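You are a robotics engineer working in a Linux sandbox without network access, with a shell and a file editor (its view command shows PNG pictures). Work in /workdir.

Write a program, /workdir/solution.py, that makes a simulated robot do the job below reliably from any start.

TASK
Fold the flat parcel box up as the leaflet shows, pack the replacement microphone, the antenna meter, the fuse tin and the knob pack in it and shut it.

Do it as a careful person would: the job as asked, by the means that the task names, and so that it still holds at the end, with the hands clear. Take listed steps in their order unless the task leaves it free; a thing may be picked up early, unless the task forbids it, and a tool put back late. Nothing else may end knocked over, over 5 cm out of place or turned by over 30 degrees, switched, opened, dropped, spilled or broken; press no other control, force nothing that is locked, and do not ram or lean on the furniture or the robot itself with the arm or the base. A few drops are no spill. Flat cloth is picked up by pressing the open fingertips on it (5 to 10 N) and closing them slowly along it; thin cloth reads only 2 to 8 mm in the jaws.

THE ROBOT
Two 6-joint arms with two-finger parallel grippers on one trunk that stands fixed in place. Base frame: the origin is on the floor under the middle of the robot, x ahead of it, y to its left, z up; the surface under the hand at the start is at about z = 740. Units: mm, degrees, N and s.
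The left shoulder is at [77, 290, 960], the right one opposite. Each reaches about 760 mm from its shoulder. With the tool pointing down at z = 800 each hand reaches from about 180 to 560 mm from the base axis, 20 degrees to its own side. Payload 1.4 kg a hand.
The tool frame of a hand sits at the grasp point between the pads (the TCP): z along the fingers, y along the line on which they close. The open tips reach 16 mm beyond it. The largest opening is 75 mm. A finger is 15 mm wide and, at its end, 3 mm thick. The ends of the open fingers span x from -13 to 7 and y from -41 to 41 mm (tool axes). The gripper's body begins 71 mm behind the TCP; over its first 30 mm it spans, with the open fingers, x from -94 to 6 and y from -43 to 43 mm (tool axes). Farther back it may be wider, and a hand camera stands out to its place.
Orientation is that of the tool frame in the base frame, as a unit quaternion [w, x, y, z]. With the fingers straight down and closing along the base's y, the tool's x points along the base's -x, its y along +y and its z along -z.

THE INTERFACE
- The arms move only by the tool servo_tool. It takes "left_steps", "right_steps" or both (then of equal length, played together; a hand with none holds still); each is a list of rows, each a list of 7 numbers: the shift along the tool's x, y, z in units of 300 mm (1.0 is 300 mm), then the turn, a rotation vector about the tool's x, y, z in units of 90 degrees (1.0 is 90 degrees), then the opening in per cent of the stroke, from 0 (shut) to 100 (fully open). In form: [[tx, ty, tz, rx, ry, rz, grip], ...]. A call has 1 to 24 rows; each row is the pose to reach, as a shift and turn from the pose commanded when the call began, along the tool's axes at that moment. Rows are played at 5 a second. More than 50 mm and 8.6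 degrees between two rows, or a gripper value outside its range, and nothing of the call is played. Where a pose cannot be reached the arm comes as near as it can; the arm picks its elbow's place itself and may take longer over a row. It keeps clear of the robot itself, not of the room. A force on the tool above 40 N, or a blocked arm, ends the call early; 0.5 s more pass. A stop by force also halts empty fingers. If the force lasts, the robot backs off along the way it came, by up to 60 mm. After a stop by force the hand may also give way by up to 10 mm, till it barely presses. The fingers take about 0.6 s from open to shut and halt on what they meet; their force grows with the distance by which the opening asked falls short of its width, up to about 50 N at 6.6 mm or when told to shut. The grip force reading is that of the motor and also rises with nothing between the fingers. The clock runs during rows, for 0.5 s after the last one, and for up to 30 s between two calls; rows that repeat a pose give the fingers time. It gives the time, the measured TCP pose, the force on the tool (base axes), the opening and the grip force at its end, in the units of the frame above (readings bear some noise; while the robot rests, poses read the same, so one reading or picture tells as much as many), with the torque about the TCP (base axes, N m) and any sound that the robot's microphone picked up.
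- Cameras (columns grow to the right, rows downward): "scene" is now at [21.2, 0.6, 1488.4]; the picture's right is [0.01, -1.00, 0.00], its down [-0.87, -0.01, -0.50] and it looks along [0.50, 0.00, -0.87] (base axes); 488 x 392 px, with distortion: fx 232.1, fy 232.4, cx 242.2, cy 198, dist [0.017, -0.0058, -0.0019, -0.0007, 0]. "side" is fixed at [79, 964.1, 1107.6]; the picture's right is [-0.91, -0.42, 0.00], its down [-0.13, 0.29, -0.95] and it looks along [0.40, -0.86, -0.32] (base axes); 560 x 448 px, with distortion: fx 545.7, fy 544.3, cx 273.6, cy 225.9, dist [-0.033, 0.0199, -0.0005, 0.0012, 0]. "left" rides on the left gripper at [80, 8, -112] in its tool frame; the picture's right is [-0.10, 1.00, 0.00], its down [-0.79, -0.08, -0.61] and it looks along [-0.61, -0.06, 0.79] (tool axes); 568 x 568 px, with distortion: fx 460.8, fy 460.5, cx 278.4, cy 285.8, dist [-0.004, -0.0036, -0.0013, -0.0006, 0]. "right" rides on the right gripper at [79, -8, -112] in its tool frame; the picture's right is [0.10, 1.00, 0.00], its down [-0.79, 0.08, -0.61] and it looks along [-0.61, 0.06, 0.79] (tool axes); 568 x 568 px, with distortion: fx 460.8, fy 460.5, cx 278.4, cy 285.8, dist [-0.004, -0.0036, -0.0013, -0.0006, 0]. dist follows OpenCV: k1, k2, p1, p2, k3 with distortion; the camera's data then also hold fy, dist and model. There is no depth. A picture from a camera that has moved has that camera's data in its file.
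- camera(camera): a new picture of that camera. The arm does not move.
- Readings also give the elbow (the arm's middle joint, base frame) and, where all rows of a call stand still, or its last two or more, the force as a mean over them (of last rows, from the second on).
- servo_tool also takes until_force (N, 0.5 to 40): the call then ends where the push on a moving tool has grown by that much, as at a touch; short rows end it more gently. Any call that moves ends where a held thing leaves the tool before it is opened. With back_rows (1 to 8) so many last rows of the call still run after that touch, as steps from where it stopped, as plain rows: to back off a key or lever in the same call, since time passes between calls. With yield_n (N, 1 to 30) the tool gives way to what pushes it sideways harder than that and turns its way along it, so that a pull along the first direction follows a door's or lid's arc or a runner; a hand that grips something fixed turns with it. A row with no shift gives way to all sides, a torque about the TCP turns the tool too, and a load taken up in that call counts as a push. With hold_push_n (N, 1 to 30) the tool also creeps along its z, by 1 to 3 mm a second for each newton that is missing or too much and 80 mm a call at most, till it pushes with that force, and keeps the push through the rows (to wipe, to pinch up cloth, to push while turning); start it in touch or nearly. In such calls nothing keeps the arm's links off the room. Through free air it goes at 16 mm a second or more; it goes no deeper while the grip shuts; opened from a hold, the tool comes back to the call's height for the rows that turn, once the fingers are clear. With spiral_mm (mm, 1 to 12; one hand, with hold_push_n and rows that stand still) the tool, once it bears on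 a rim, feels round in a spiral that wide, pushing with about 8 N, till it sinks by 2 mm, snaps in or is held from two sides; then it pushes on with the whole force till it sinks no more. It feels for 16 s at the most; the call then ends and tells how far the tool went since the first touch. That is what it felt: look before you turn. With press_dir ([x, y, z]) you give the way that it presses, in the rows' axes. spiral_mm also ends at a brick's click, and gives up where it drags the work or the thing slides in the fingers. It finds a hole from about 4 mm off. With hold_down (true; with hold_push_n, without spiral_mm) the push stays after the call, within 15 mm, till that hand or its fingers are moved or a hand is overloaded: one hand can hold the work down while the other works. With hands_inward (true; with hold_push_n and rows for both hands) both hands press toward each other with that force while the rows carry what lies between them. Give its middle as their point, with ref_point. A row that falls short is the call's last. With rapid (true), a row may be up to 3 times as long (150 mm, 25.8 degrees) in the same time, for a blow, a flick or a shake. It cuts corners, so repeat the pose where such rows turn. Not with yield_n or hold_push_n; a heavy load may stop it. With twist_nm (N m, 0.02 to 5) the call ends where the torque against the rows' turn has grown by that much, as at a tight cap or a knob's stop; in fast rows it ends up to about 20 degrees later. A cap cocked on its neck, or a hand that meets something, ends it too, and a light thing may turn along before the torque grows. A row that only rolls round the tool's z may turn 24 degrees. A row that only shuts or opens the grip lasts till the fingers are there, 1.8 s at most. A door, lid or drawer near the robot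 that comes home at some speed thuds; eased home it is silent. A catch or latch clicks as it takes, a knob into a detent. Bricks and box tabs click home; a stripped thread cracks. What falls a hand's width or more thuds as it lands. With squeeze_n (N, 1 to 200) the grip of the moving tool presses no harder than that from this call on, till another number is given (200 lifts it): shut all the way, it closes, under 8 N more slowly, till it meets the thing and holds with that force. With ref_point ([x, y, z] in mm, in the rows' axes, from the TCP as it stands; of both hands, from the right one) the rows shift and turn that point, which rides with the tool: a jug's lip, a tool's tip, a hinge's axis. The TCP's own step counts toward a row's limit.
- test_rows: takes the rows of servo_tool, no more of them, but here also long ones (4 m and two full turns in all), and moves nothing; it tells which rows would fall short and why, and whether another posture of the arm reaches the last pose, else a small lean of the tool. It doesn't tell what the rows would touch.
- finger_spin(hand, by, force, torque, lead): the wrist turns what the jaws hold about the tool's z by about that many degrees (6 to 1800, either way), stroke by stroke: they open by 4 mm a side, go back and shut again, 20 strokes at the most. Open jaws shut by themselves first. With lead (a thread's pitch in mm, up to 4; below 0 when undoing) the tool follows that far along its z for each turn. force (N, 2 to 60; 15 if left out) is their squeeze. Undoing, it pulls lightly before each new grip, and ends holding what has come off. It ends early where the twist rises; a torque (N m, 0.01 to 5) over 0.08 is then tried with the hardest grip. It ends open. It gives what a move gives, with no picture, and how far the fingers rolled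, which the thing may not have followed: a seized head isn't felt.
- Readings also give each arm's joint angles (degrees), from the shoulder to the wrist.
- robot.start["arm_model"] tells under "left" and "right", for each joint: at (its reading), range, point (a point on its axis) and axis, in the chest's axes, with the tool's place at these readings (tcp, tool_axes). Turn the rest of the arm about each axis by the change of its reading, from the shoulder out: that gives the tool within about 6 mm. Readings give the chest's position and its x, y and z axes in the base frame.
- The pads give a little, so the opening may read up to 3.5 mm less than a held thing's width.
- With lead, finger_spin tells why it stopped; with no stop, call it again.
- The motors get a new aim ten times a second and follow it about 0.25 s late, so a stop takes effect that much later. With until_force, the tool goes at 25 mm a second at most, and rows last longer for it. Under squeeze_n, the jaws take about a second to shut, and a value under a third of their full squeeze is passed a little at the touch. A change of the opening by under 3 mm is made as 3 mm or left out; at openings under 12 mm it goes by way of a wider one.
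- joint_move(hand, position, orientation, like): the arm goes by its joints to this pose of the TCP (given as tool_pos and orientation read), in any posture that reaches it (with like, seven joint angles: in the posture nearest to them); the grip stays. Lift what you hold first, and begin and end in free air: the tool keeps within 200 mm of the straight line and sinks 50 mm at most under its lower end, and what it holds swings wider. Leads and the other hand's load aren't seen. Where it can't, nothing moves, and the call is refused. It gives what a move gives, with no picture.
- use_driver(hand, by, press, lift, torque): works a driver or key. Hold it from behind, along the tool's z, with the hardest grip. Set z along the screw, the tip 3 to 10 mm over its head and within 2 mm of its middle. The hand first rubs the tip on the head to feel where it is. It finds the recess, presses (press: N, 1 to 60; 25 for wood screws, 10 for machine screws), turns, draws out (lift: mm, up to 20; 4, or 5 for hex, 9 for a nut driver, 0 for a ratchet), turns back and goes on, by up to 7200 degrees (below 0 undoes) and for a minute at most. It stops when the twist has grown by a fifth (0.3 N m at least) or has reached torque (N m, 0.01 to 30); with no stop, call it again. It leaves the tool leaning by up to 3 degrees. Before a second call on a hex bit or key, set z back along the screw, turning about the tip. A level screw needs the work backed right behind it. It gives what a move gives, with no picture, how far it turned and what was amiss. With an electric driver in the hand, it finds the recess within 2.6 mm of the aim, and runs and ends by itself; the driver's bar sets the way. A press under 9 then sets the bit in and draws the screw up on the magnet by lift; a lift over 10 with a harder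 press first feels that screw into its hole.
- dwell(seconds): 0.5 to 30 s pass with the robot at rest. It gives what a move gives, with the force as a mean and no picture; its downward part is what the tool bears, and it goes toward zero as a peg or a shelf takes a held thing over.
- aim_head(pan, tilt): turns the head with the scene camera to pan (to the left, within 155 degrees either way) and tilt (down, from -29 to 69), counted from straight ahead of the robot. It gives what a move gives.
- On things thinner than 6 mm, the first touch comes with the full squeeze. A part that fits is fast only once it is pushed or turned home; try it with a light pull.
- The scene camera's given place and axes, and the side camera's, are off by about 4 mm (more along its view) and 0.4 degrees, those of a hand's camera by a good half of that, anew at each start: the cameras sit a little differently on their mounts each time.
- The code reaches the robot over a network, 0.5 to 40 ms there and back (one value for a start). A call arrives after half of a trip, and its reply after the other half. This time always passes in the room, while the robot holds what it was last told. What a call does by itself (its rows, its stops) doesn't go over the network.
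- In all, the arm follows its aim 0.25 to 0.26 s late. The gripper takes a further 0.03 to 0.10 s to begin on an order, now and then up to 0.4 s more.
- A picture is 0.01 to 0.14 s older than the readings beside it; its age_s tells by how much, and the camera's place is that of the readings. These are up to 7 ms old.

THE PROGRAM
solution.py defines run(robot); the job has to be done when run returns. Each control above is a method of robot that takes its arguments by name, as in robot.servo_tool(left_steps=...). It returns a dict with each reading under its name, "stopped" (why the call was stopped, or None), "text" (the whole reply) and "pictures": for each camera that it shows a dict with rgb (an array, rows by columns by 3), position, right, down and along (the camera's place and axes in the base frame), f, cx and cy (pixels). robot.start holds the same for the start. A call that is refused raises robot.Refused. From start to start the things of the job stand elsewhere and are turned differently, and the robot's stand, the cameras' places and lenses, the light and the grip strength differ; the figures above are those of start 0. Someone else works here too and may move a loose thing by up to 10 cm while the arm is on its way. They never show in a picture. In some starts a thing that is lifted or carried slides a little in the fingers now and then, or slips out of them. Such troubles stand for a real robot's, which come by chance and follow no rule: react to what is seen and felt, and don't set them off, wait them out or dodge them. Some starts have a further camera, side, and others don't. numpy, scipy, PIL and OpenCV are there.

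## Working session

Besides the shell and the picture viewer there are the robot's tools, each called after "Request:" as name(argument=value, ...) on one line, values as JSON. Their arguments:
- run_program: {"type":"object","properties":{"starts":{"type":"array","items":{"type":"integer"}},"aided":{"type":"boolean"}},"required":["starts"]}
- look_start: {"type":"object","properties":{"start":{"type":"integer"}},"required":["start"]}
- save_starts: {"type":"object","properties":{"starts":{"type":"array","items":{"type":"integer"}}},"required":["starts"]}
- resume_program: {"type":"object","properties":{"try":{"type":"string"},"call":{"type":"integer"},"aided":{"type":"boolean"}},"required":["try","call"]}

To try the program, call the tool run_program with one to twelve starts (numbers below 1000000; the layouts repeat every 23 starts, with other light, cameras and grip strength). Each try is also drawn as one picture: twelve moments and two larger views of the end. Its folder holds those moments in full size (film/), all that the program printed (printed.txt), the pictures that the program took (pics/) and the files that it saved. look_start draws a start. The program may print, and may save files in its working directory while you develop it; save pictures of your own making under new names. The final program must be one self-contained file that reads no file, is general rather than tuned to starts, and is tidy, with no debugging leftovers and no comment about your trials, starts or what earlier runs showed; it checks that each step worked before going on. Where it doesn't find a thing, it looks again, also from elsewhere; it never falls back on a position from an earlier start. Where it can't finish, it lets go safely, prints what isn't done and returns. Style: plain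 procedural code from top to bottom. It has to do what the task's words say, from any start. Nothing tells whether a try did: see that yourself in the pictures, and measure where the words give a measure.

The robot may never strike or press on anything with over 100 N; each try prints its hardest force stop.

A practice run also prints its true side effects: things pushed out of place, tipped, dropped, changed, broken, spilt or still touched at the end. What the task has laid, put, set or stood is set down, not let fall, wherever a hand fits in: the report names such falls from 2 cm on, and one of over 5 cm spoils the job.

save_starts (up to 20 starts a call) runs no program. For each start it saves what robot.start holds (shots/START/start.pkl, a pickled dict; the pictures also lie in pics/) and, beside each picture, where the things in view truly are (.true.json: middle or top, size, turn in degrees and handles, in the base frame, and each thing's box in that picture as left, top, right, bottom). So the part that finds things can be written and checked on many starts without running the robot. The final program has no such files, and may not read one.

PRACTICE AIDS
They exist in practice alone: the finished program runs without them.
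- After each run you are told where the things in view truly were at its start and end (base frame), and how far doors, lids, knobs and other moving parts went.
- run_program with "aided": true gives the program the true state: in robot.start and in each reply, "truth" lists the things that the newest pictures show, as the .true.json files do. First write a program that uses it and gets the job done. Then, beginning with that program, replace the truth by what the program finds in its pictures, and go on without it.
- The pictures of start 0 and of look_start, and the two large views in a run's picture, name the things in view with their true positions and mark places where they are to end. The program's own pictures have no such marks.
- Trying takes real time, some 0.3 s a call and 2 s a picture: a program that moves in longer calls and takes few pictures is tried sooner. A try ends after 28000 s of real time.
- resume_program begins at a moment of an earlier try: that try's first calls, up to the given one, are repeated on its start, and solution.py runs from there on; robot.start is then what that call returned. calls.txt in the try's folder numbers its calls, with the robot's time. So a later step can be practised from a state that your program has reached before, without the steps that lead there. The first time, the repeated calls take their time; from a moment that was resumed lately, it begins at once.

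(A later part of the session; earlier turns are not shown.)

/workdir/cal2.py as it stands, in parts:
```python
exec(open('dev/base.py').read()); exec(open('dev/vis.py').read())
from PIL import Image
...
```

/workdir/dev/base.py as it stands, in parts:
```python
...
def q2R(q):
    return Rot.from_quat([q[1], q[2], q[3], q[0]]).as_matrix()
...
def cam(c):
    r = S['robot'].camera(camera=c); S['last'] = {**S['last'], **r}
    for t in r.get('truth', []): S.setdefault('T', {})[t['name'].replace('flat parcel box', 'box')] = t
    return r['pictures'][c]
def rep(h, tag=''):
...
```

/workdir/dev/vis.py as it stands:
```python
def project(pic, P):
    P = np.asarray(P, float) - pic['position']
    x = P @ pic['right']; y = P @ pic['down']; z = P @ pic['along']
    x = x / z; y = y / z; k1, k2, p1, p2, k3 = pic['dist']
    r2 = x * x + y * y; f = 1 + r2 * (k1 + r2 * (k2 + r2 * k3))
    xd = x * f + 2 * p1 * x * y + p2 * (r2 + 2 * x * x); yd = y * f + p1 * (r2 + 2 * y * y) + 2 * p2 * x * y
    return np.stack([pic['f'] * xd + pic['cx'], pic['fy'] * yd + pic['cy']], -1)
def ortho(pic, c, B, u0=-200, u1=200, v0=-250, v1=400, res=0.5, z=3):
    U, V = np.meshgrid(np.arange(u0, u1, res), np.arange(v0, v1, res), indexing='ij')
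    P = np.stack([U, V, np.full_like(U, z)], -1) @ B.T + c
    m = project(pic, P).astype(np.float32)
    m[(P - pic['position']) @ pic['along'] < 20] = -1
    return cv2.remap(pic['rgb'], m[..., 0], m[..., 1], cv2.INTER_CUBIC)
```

View /workdir/start0/pics/000_side.png

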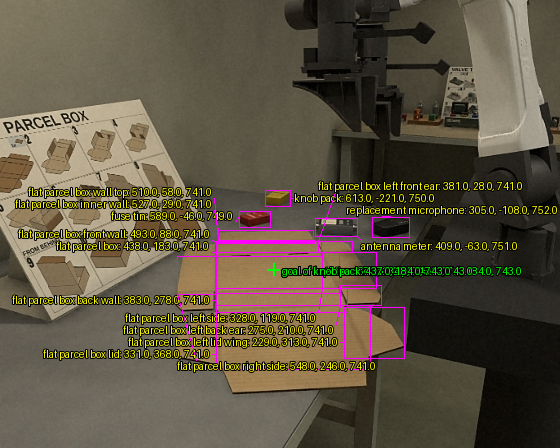

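```bash
cd /workdir && ls v runs/003_start1/pics runs/004_start1/pics runs/013_start7 runs/013_start7/film runs/013_start7/pics; cat runs/012_start7/printed.txt; cat shots/7/pics/000_scene.true.json | head -c 3000
```

```text
runs/003_start1/pics:
000_left.json
000_left.png
000_right.json
000_right.png
000_scene.json
000_scene.png
000_side.json
000_side.png
003_scene.json
003_scene.png
005_right.json
005_right.png
006_side.json
006_side.png
007_left.json
007_left.png
011_left.json
011_left.png
012_side.json
012_side.png

runs/004_start1/pics:
000_left.json
000_left.png
000_right.json
000_right.png
000_scene.json
000_scene.png
000_side.json
000_side.png
004_left.json
004_left.png
007_left.json
007_left.png
009_left.json
009_left.png
011_left.json
011_left.png
018_right.json
018_right.png
020_right.json
020_right.png
022_right.json
022_right.png
024_right.json
024_right.png

runs/013_start7:
calls.txt
film
film.png
pics
printed.txt
solution.py

runs/013_start7/film:
00_0s.png
01_5s.png
02_11s.png
03_11s.png
04_17s.png
05_23s.png
06_30s.png
07_36s.png
08_42s.png
09_42s.png
10_53s.png
11_54s.png

runs/013_start7/pics:
000_left.json
000_left.png
000_right.json
000_right.png
000_scene.json
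000_scene.png
000_side.json
000_side.png
001_side.json
001_side.png
027_side.json
027_side.png
028_left.json
028_left.png
043_side.json
043_side.png

v:
a.png
b.png
mosaic.png
[9]  r tip [  40.9 -190.2    2.9] err [ 0.9 -0.2 14.9] r [ 0.1 -0.1  0.4] F [-1.5  0.5  7.4] op 0.0 36.9  box [0, 0, 1] 7 0
[13] -12 l tip [-86.1  32.7   1.3] err [-1.1  2.7 13.3] r [ 0.8  0.3 -0.3] F [-3.8 -1.4 16.2] op 74.5 0.1  box [0, 0, 0] 7 0
[14] -1.5 l tip [-86.9  32.4   1.1] err [-1.2  2.4 12.6] r [ 1.5  0.3 -0.4] F [-6.5  0.8 12.3] op 67.5 10.3 LS=1 box [0, 0, 0] 7 0
[15] 1 l tip [-87.8  31.9   0.7] err [-2.1  1.9 13. ] r [ 1.7 -0.1 -0.3] F [-5.6  1.3 11.9] op 67.5 10.1 LS=3 box [0, 0, 0] 7 0
[16] 5 l tip [-88.   32.2   0.8] err [-2.1  2.2 14.2] r [ 1.8 -0.  -0.4] F [-4.8  1.7 11.6] op 67.2 8.6 LS=7 box [0, 0, 0] 7 0
[18] 10 l tip [-87.8  32.1   1.3] err [-1.8  2.1 16.2] r [ 1.7  0.3 -0.7] F [-5.4  1.4 11.9] op 66.8 8.4 LS=13 box [0, 0, 0] 7 0
[19] 15 l tip [-88.   32.3   1.3] err [-2.   2.3 17.5] r [ 1.5  0.4 -0.7] F [-4.8  0.1 11.8] op 66.8 6.3 LS=19 box [0, 0, 0] 7 0
[21] 20 l tip [-95.2  32.7   2.2] err [ 3.6  2.7 15.1] r [0.7 0.1 0.1] F [-0.8  0.8  8.1] op 39.5 0.0 LS=5 box [2, 1, 0] 6 0
[23] 25 l tip [-99.2  31.1   2.8] err [ 9.   1.1 11.5] r [ 0.4 -1.3  0. ] F [-1.8  0.8  6.1] op 17.8 0.0 LS=5 box [1, 0, 0] 7 0
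[24] 30 l tip [-103.6   29.1    3.1] err [11.3 -0.9  6.9] r [-0.2 -2.4 -0.3] F [-2.   1.9  4.5] op 0.0 0.4 LS=3 box [0, 0, 0] 7 0
[25] 35 l tip [-103.2   29.1    3.7] err [10.1 -0.9  6.4] r [-0.3 -2.3 -0.5] F [-1.6  1.7  4.9] op 0.0 0.2 LS=3 box [0, 0, 0] 7 0
[27] 40 l tip [-102.8   28.8    4. ] err [ 8.6 -1.2  5.8] r [-0.5 -1.6 -0.3] F [-2.1  2.3  3.6] op 0.0 0.0 LS=3 box [0, 0, 0] 7 0
LIMIT left [ 23.3  70.9  60.6  91.4  70.1 -71.2]
LIMIT left [ 23.   73.1  57.2  94.4  69.6 -72.1]
[28] 45 l tip [-100.8   27.6    2.8] err [ 8.6 -2.4  3.9] r [-0.3 -2.2  0.9] F [-3.5  2.1  7.1] op 0.0 0.1 LS=3 box [0, 0, 0] 7 0
LIMIT left [ 23.   73.1  57.2  94.4  69.6 -72.1]
[30] open l tip [-124.1   23.9   29.3] err [-13.7  -6.1  29.4] r [3.  3.5 5.6] F [-12.3   4.1  21.6] op 72.4 0.1  box [0, 0, 0] 7 0
LIMIT left [ 23.   69.6  57.9  97.2  69.6 -72.1]
LIMIT left [ 23.   66.5  57.7 100.4  69.6 -72.1]
LIMIT left [ 23.   63.9  56.7 104.1  69.6 -72.1]
LIMIT left [ 23.   61.7  54.7 108.2  69.6 -72.1]
[31] up l tip [-45.3 -11.1  57. ] err [ 65.2 -41.1 -48.4] r [-11.3 -17.2   0.9] F [-0.2 -0.7 -1.3] op 74.5 0.0 LBE=0 LS=4 RBE=0 box [7, 0, 1] 5 0
LIMIT left [ 23.   61.7  54.7 108.2  69.6 -72.1]
[37] later l tip [-44.5 -11.3  57.4] err [ 66.  -41.3 -48. ] r [-11.4 -17.4   0.8] F [-0.6  0.4 -2. ] op 74.5 0.1 LBE=0 LS=4 RBE=0 box [7, 0, 1] 5 0
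{"time_s": 0.0, "things": [{"name": "flat parcel box", "centre": [440.0, 136.0, 741.0], "size": [193.0, 158.0, 3.0], "yaw": 7.0, "tilt": 0, "foot_top_z": [740.0, 743.0], "box": [180, 181, 220, 226]}, {"name": "replacement microphone", "centre": [419.0, -250.0, 752.0], "size": [48.0, 78.0, 24.0], "yaw": -96.0, "tilt": 0, "foot_top_z": [740.0, 764.0], "box": [282, 189, 293, 207]}, {"name": "flat parcel box inside", "top": [440.0, 138.0, 743.0], "size": [166.0, 121.0], "yaw": 7.0}, {"name": "antenna meter", "centre": [541.0, -155.0, 751.0], "size": [44.0, 86.0, 22.0], "yaw": 112.0, "tilt": 0, "foot_top_z": [740.0, 762.0], "box": [254, 169, 270, 185]}, {"name": "fuse tin", "centre": [448.0, -146.0, 749.0], "size": [38.0, 58.0, 18.0], "yaw": 87.0, "tilt": 0, "foot_top_z": [740.0, 758.0], "box": [258, 187, 268, 201]}, {"name": "knob pack", "centre": [325.0, -83.0, 750.0], "size": [40.0, 66.0, 20.0], "yaw": -172.0, "tilt": 0, "foot_top_z": [740.0, 760.0], "box": [243, 214, 261, 228]}, {"name": "flat parcel box left side", "centre": [314.0, 121.0, 741.0], "moves": "turns", "axis": [-0.12, 0.99, 0.0], "pivot": [344.0, 125.0, 741.0], "now": 0.0, "shut_open": [90.0, 0.0], "box": [182, 218, 222, 240]}, {"name": "flat parcel box left front ear", "centre": [326.0, 17.0, 741.0], "handles": [[341.0, -4.0, 741.0]], "moves": "turns", "axis": [-0.99, -0.12, 0.0], "pivot": [322.0, 46.0, 741.0], "now": -0.0, "shut_open": [90.0, 0.0], "box": [219, 217, 236, 232]}, {"name": "flat parcel box left back ear", "centre": [302.0, 226.0, 741.0], "handles": [[311.0, 249.0, 741.0]], "moves": "turns", "axis": [0.99, 0.12, 0.0], "pivot": [304.0, 196.0, 741.0], "now": 0.0, "shut_open": [90.0, 0.0], "box": [167, 226, 184, 242]}, {"name": "flat parcel box inner wall", "centre": [461.0, -40.0, 741.0], "handles":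 [[464.0, -62.0, 741.0]], "moves": "turns", "axis": [-0.99, -0.12, 0.0], "pivot": [457.0, -10.0, 741.0], "now": -0.0, "shut_open": [90.0, 0.0], "box": [228, 177, 250, 214]}, {"name": "flat parcel box front wall", "centre": [453.0, 27.0, 741.0], "moves": "turns", "axis": [-0.99, -0.12, 0.0], "pivot": [449.0, 58.0, 741.0], "now": -0.0, "shut_open": [90.0, 0.0], "box": [214, 178, 235, 218]}, {"name": "flat parcel box back wall", "centre": [427.0, 245.0, 741.0], "moves": "turns", "axis": [0.99, 0.12, 0.0], "pivot": [431.0, 215.0, 741.0], "now": -0.0, "shut_open": [90.0, 0.0], "box": [166, 197, 182, 229]}, {"name": "flat parcel box wall top", "centre": [457.0, -7.0, 741.0], "moves": "turns", "axis": [-0.99, -0.12, 0.0], "pivot": [457.0, -3.0, 741.0], "now": -0.0, "shut_open": [90.0, 0.0], "box": [227, 178, 237, 215]}, {"name": "flat parcel box left lid wing", "centre": [300.0, 339.0, 741.0], "handles": [[277.0, 351.0, 741.0]], "moves": "turns", "axis": [-0.12, 0.99, 0.0], "pivot": [324.0, 338.0, 741.0], "now": 0.0, "shut_open": [90.0, 0.0], "box": [129, 228, 165, 247]}, {"name": "flat parcel box right side", "centre": [566.0, 151.0, 741.0], "moves": "turns", "axis": [0.12, -0.99, 0
```

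View /workdir/start0/pics/000_scene.png

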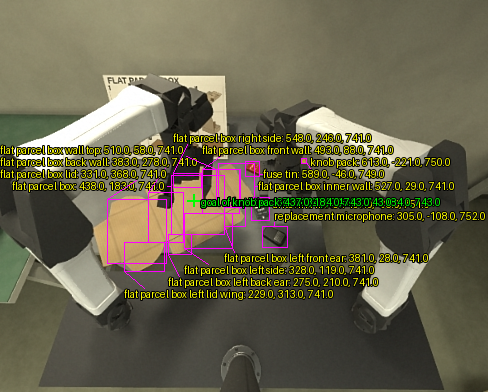

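```bash
cd /workdir && cat mont.py; python mont.py v/a.png 3 1.0 runs/004_start1/pics/004_left.png runs/004_start1/pics/007_left.png runs/004_start1/pics/009_left.png runs/004_start1/pics/018_right.png runs/004_start1/pics/020_right.png runs/004_start1/pics/024_right.png; python - <<'E'
import json
d=json.load(open('shots/7/pics/000_side.true.json'))
for t in d['things']: print({k:v for k,v in t.items() if k!='box'})
E
```

```text
import sys
from PIL import Image, ImageDraw
out=sys.argv[1]; cols=int(sys.argv[2]); sc=float(sys.argv[3]); fs=sys.argv[4:]
ims=[Image.open(f).convert('RGB') for f in fs]
ims=[m.resize((int(m.width*sc),int(m.height*sc)),Image.LANCZOS) for m in ims]
W=max(m.width for m in ims);H=max(m.height for m in ims)
rows=(len(ims)+cols-1)//cols
o=Image.new('RGB',(W*cols,H*rows))
for i,m in enumerate(ims):
    ImageDraw.Draw(m).text((3,3),fs[i].split('/')[-1][:-4],fill=(255,255,0))
    o.paste(m,((i%cols)*W,(i//cols)*H))
o.save(out)
{'name': 'flat parcel box', 'centre': [440.0, 136.0, 741.0], 'size': [193.0, 158.0, 3.0], 'yaw': 7.0, 'tilt': 0, 'foot_top_z': [740.0, 743.0]}
{'name': 'replacement microphone', 'centre': [419.0, -250.0, 752.0], 'size': [48.0, 78.0, 24.0], 'yaw': -96.0, 'tilt': 0, 'foot_top_z': [740.0, 764.0]}
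{'name': 'flat parcel box inside', 'top': [440.0, 138.0, 743.0], 'size': [166.0, 121.0], 'yaw': 7.0}
{'name': 'antenna meter', 'centre': [541.0, -155.0, 751.0], 'size': [44.0, 86.0, 22.0], 'yaw': 112.0, 'tilt': 0, 'foot_top_z': [740.0, 762.0]}
{'name': 'fuse tin', 'centre': [448.0, -146.0, 749.0], 'size': [38.0, 58.0, 18.0], 'yaw': 87.0, 'tilt': 0, 'foot_top_z': [740.0, 758.0]}
{'name': 'knob pack', 'centre': [325.0, -83.0, 750.0], 'size': [40.0, 66.0, 20.0], 'yaw': -172.0, 'tilt': 0, 'foot_top_z': [740.0, 760.0]}
{'name': 'flat parcel box left side', 'centre': [314.0, 121.0, 741.0], 'moves': 'turns', 'axis': [-0.12, 0.99, 0.0], 'pivot': [344.0, 125.0, 741.0], 'now': 0.0, 'shut_open': [90.0, 0.0]}
{'name': 'flat parcel box left front ear', 'centre': [326.0, 17.0, 741.0], 'handles': [[341.0, -4.0, 741.0]], 'moves': 'turns', 'axis': [-0.99, -0.12, 0.0], 'pivot': [322.0, 46.0, 741.0], 'now': -0.0, 'shut_open': [90.0, 0.0]}
{'name': 'flat parcel box left back ear', 'centre': [302.0, 226.0, 741.0], 'handles': [[311.0, 249.0, 741.0]], 'moves': 'turns', 'axis': [0.99, 0.12, 0.0], 'pivot': [304.0, 196.0, 741.0], 'now': 0.0, 'shut_open': [90.0, 0.0]}
{'name': 'flat parcel box inner wall', 'centre': [461.0, -40.0, 741.0], 'handles': [[464.0, -62.0, 741.0]], 'moves': 'turns', 'axis': [-0.99, -0.12, 0.0], 'pivot': [457.0, -10.0, 741.0], 'now': -0.0, 'shut_open': [90.0, 0.0]}
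{'name': 'flat parcel box front wall', 'centre': [453.0, 27.0, 741.0], 'moves': 'turns', 'axis': [-0.99, -0.12, 0.0], 'pivot': [449.0, 58.0, 741.0], 'now': -0.0, 'shut_open': [90.0, 0.0]}
{'name': 'flat parcel box back wall', 'centre': [427.0, 245.0, 741.0], 'moves': 'turns', 'axis': [0.99, 0.12, 0.0], 'pivot': [431.0, 215.0, 741.0], 'now': -0.0, 'shut_open': [90.0, 0.0]}
{'name': 'flat parcel box wall top', 'centre': [457.0, -7.0, 741.0], 'moves': 'turns', 'axis': [-0.99, -0.12, 0.0], 'pivot': [457.0, -3.0, 741.0], 'now': -0.0, 'shut_open': [90.0, 0.0]}
{'name': 'flat parcel box left lid wing', 'centre': [300.0, 339.0, 741.0], 'handles': [[277.0, 351.0, 741.0]], 'moves': 'turns', 'axis': [-0.12, 0.99, 0.0], 'pivot': [324.0, 338.0, 741.0], 'now': 0.0, 'shut_open': [90.0, 0.0]}
{'name': 'flat parcel box right side', 'centre': [566.0, 151.0, 741.0], 'moves': 'turns', 'axis': [0.12, -0.99, 0.0], 'pivot': [536.0, 147.0, 741.0], 'now': -0.0, 'shut_open': [90.0, 0.0]}
{'name': 'flat parcel box lid', 'centre': [415.0, 349.0, 741.0], 'moves': 'turns', 'axis': [0.99, 0.12, 0.0], 'pivot': [424.0, 275.0, 741.0], 'now': 0.0, 'shut_open': [90.0, 0.0]}
```

View /workdir/v/a.png

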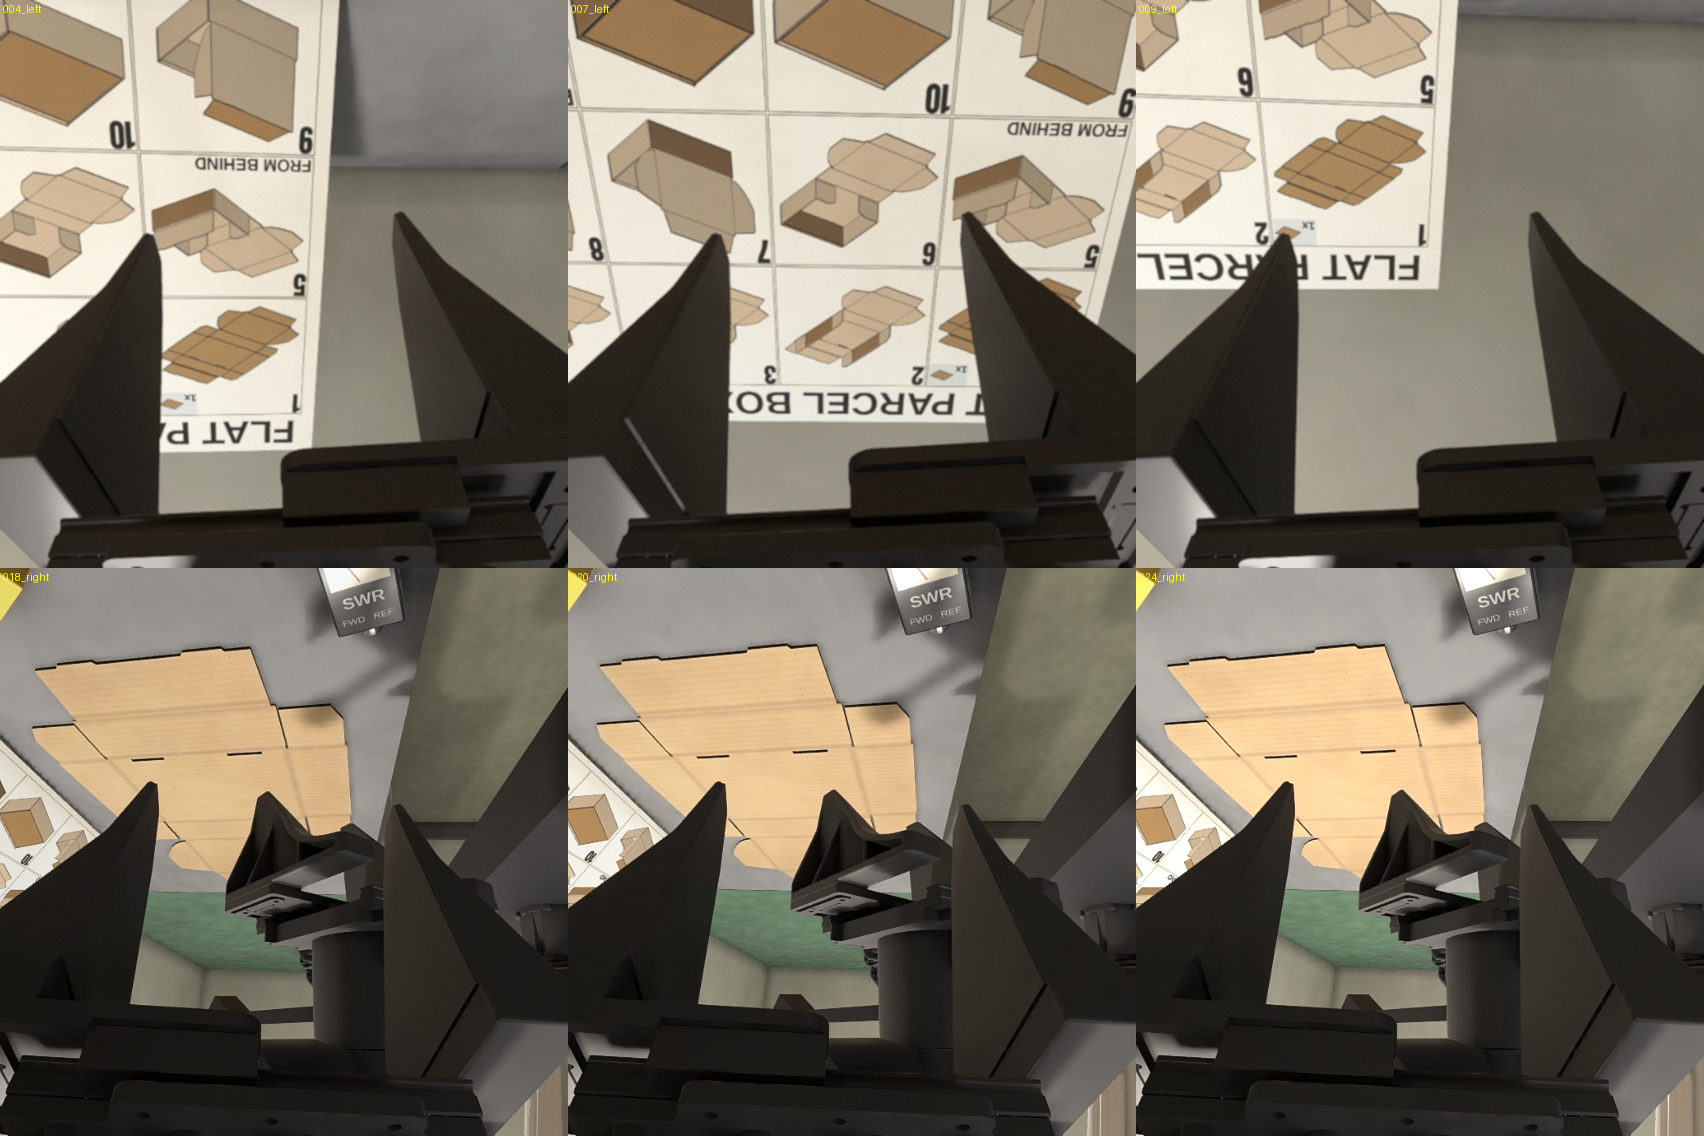

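```bash
cd /workdir && cat > t1.py <<'E'
exec(open('dev/base.py').read()); exec(open('dev/vis.py').read())
from PIL import Image
ims=[]
for s in range(23):
    st=pickle.load(open(f'shots/{s}/start.pkl','rb'))
    pic=st['pictures']['scene']
    o=ortho(pic,np.array([0,0,740.]),np.eye(3),100,950,-650,800,res=4,z=0)[::-1,::-1].copy()
    o=np.clip(o*1.3,0,255).astype(np.uint8)
    for x in (200,400,600,800): cv2.line(o,(0,(950-x)//4),(8,(950-x)//4),(255,255,0))
    for y in (-400,-200,0,200,400,600): cv2.line(o,((800-y)//4,0),((800-y)//4,8 if y else 16),(255,255,0))
    cv2.putText(o,str(s),(10,25),0,.6,(0,255,255),2); ims.append(o)
ims+= [ims[0]*0]*2
Image.fromarray(np.vstack([np.hstack(ims[i*5:i*5+5]) for i in range(5)])).save('v/a.png')
E
python t1.py
```

```text
(no output)
```

View /workdir/v/a.png

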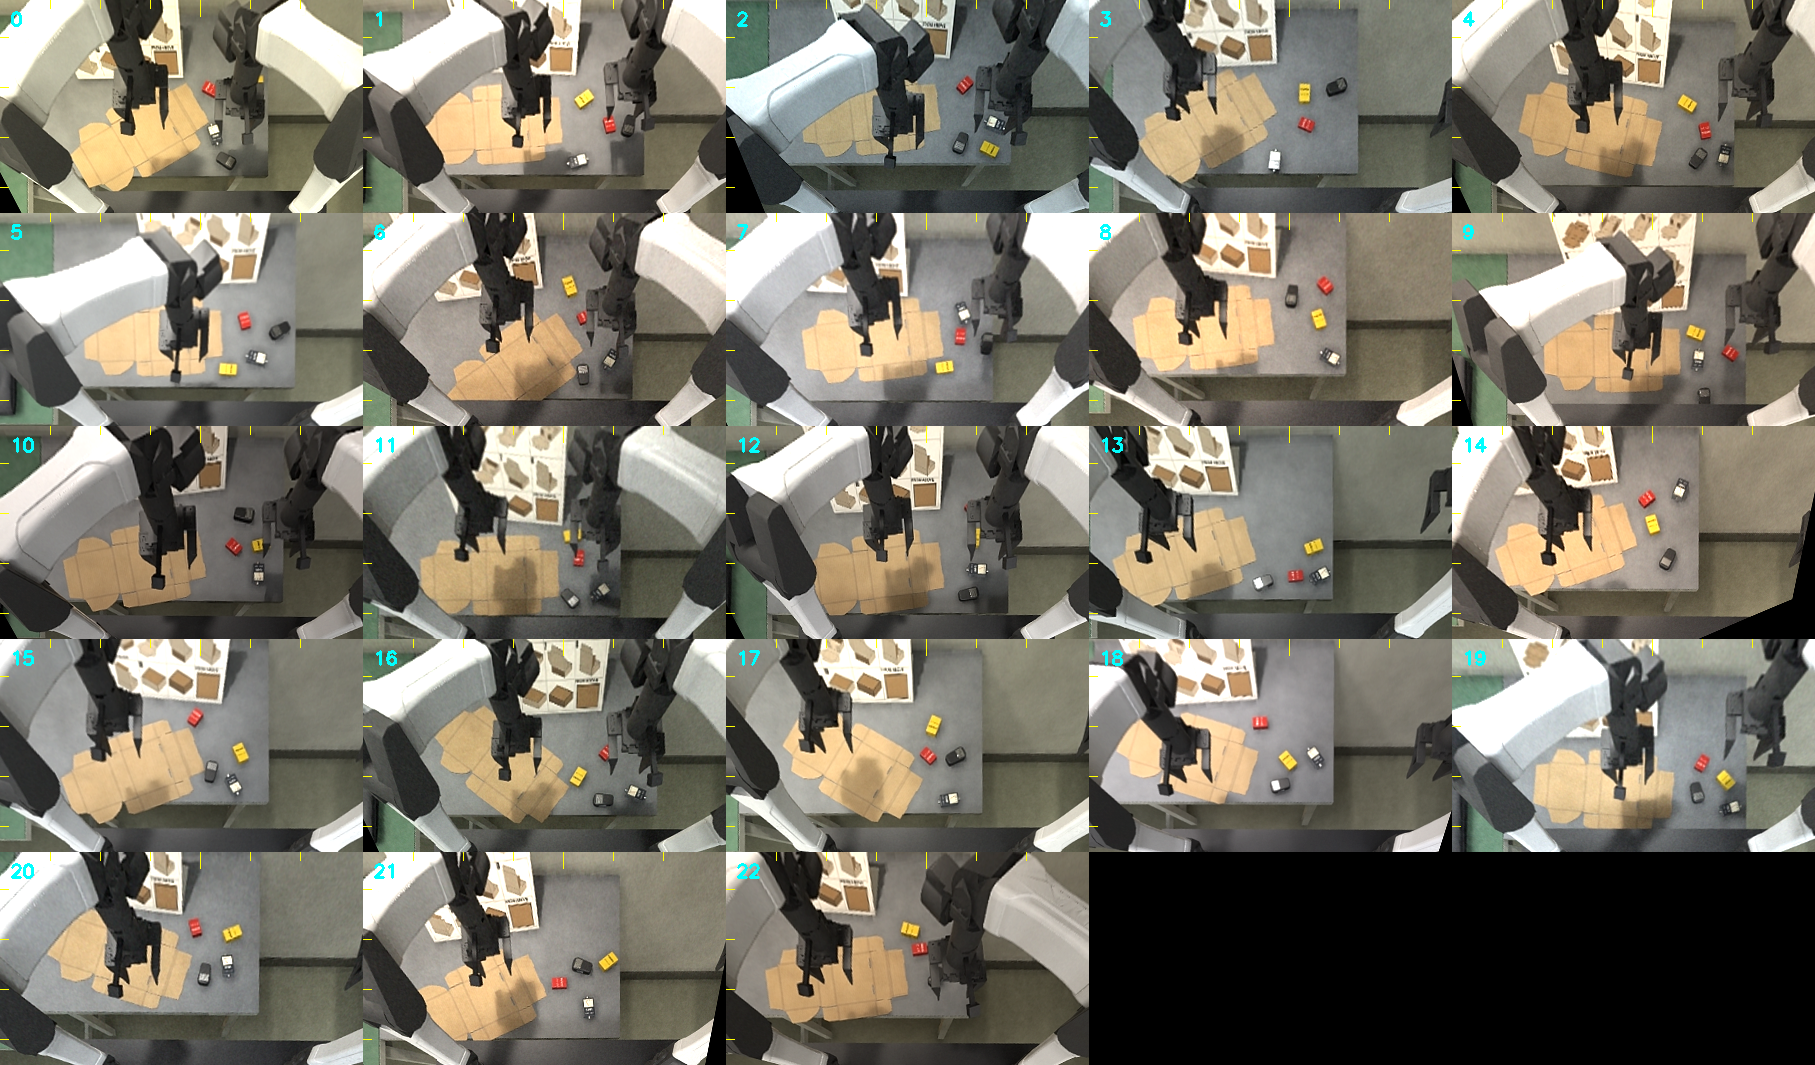

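```bash
cd /workdir && cat dev/e3.py; python - <<'E'
import pickle,numpy as np
np.set_printoptions(precision=3,suppress=True)
st=pickle.load(open('shots/7/start.pkl','rb'))
print(st.keys()); print({k:v for k,v in st['pictures']['left'].items() if k!='rgb'}); print(st['text'][:1500])
exec(open('dev/base.py').read());np.set_printoptions(precision=3,suppress=True)
for s in (0,1,2,7):
  st=pickle.load(open(f'shots/{s}/start.pkl','rb'))
  for h in ('left','right'):
    pic=st['pictures'][h];p=np.array(st[h+'_tool_pos']);R=q2R(st[h+'_orientation'])
    print(s,h,R.T@(pic['position']-p),R.T@pic['right'],R.T@pic['along'],pic['f'],pic['cx'],pic['cy'],pic['rgb'].shape)
E
head -20 runs/013_start7/calls.txt
```

```text
def run(robot):
    init(robot)
    c, B = boxframe(robot.start)
    rng = np.random.default_rng(1)
    go('right', [250, -330, 950], DOWN)
    for h in ('left', 'right'):
        n = 0
        while n < 22:
            tgt = c + B @ [rng.uniform(-70, 70), rng.uniform(-120, 260) if h == 'left' else rng.uniform(-130, 0), 0]
            if h == 'left':
                R = rot(Z, rng.uniform(-110, 110)) @ rot(Y, rng.uniform(-25, 35)) @ rot(X, rng.uniform(-25, 25)) @ DOWN
            else:
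                R = rot(Z, 45) @ rot(Y, rng.uniform(-50, 0)) @ rot(X, rng.uniform(-20, 20)) @ rot(Z, rng.uniform(-90, 90)) @ DOWN
            d = R @ unit([-0.45, 0, 0.89]); 
            if d[2] > -0.5: continue
            p = tgt - d * rng.uniform(200, 380) - R @ [80, 8 * SIDE[h], -112]
            q, m = ik(h, p, R)
            if m < 8 or p[2] < 800 or p[0] < 260 or p[0] > 540 or (h == 'left' and p[1] < 40) or abs(q[5]) > 100: continue
            q0 = joints(h); k = int(np.ceil(np.abs(q - q0).max() / 20))
            pts = [(*fk(h, q0 + (q - q0) * (i + 1) / k), 100) for i in range(k)]
            if min(x[0][2] for x in pts) < 790: continue
            path(h, pts, hold=1); rep(h); snap(h); n += 1
        go(h, [250, 380 * SIDE[h], 950], DOWN)
    snap('scene')
    dump()
dict_keys(['stopped', 'text', 't', 'left_tool_pos', 'left_orientation', 'left_wrist_force', 'left_moment', 'left_opening', 'left_gripper_force', 'left_joint angles', 'left_elbow', 'right_tool_pos', 'right_orientation', 'right_wrist_force', 'right_moment', 'right_opening', 'right_gripper_force', 'right_joint angles', 'right_elbow', 'chest position', 'chest axes', 'head pan, tilt', 'pictures', 'arm_model'])
{'position': array([ 235.6,  122.9, 1095.2]), 'right': array([0.105, 0.994, 0.006]), 'down': array([ 0.781, -0.087,  0.619]), 'along': array([ 0.616, -0.061, -0.785]), 'f': 460.8, 'cx': 278.4, 'cy': 285.8, 'fy': 460.5, 'dist': array([-0.004, -0.004, -0.001, -0.001,  0.   ]), 'model': 'radial', 'age_s': 0.031}
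t: 0.0
left_tool_pos: [316.7, 115.6, 983.8]
left_orientation: [0.005, 0.003, 1.0, 0.003]
left_wrist_force: [0.7, 0.0, -0.8]
left_moment: [-0.02, -0.04, -0.02]
left_opening: 74.9
left_gripper_force: 0.0
left_joint angles: [31.9, 17.4, 0.0, 83.4, 78.8, 90.6, 31.5]
left_elbow: [143.9, 248.0, 1211.9]
right_tool_pos: [344.5, -189.1, 949.4]
right_orientation: [-0.001, -0.004, 1.0, 0.008]
right_wrist_force: [0.1, 0.3, 0.3]
right_moment: [-0.01, 0.01, 0.0]
right_opening: 74.9
right_gripper_force: 0.2
right_joint angles: [18.3, 16.5, 0.0, 92.6, 70.7, 89.2, 17.8]
right_elbow: [149.7, -270.0, 1213.0]
chest position: [0.1, 0.1, 959.9]
chest axes: [[1.0, -0.0004, 0.0], [0.0004, 1.0, 0.0], [0.0, 0.0, 1.0]]
head pan, tilt: [-5.2, 60.5]
0 left [  79.953    8.042 -111.752] [-0.097  0.995 -0.001] [-0.61  -0.059  0.79 ] 460.8 278.4 285.8 (568, 568, 3)
0 right [  79.797   -9.236 -112.508] [ 0.099  0.995 -0.001] [-0.609  0.061  0.791] 460.8 278.4 285.8 (568, 568, 3)
1 left [  79.956    8.01  -112.371] [-0.098  0.995 -0.002] [-0.608 -0.059  0.792] 460.8 278.4 285.8 (568, 568, 3)
1 right [  80.419   -8.23  -112.64 ] [ 0.098  0.995 -0.001] [-0.607  0.06   0.792] 460.8 278.4 285.8 (568, 568, 3)
2 left [  79.593    8.032 -112.131] [-0.097  0.995  0.001] [-0.609 -0.061  0.791] 460.8 278.4 285.8 (568, 568, 3)
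2 right [  80.417   -6.38  -113.03 ] [0.1   0.995 0.001] [-0.608  0.06   0.792] 460.8 278.4 285.8 (568, 568, 3)
7 left [  80.027    7.487 -112.161] [-0.1    0.995  0.001] [-0.608 -0.062  0.791] 460.8 278.4 285.8 (568, 568, 3)
7 right [  78.906   -8.867 -112.704] [0.097 0.995 0.002] [-0.608  0.057  0.791] 460.8 278.4 285.8 (568, 568, 3)
1 0.1 s camera
2 3.8 s servo_tool
3 4.5 s servo_tool
4 5.4 s servo_tool
5 6.7 s servo_tool
6 7.6 s servo_tool
7 9.5 s servo_tool
8 11.1 s servo_tool
9 12.2 s servo_tool
10 12.9 s servo_tool
11 13.8 s servo_tool
12 15.1 s servo_tool
13 17.4 s servo_tool
14 19.4 s servo_tool
15 20.9 s servo_tool
16 22.1 s servo_tool
17 22.8 s servo_tool
18 23.7 s servo_tool
19 25.0 s servo_tool
20 27.3 s servo_tool
```

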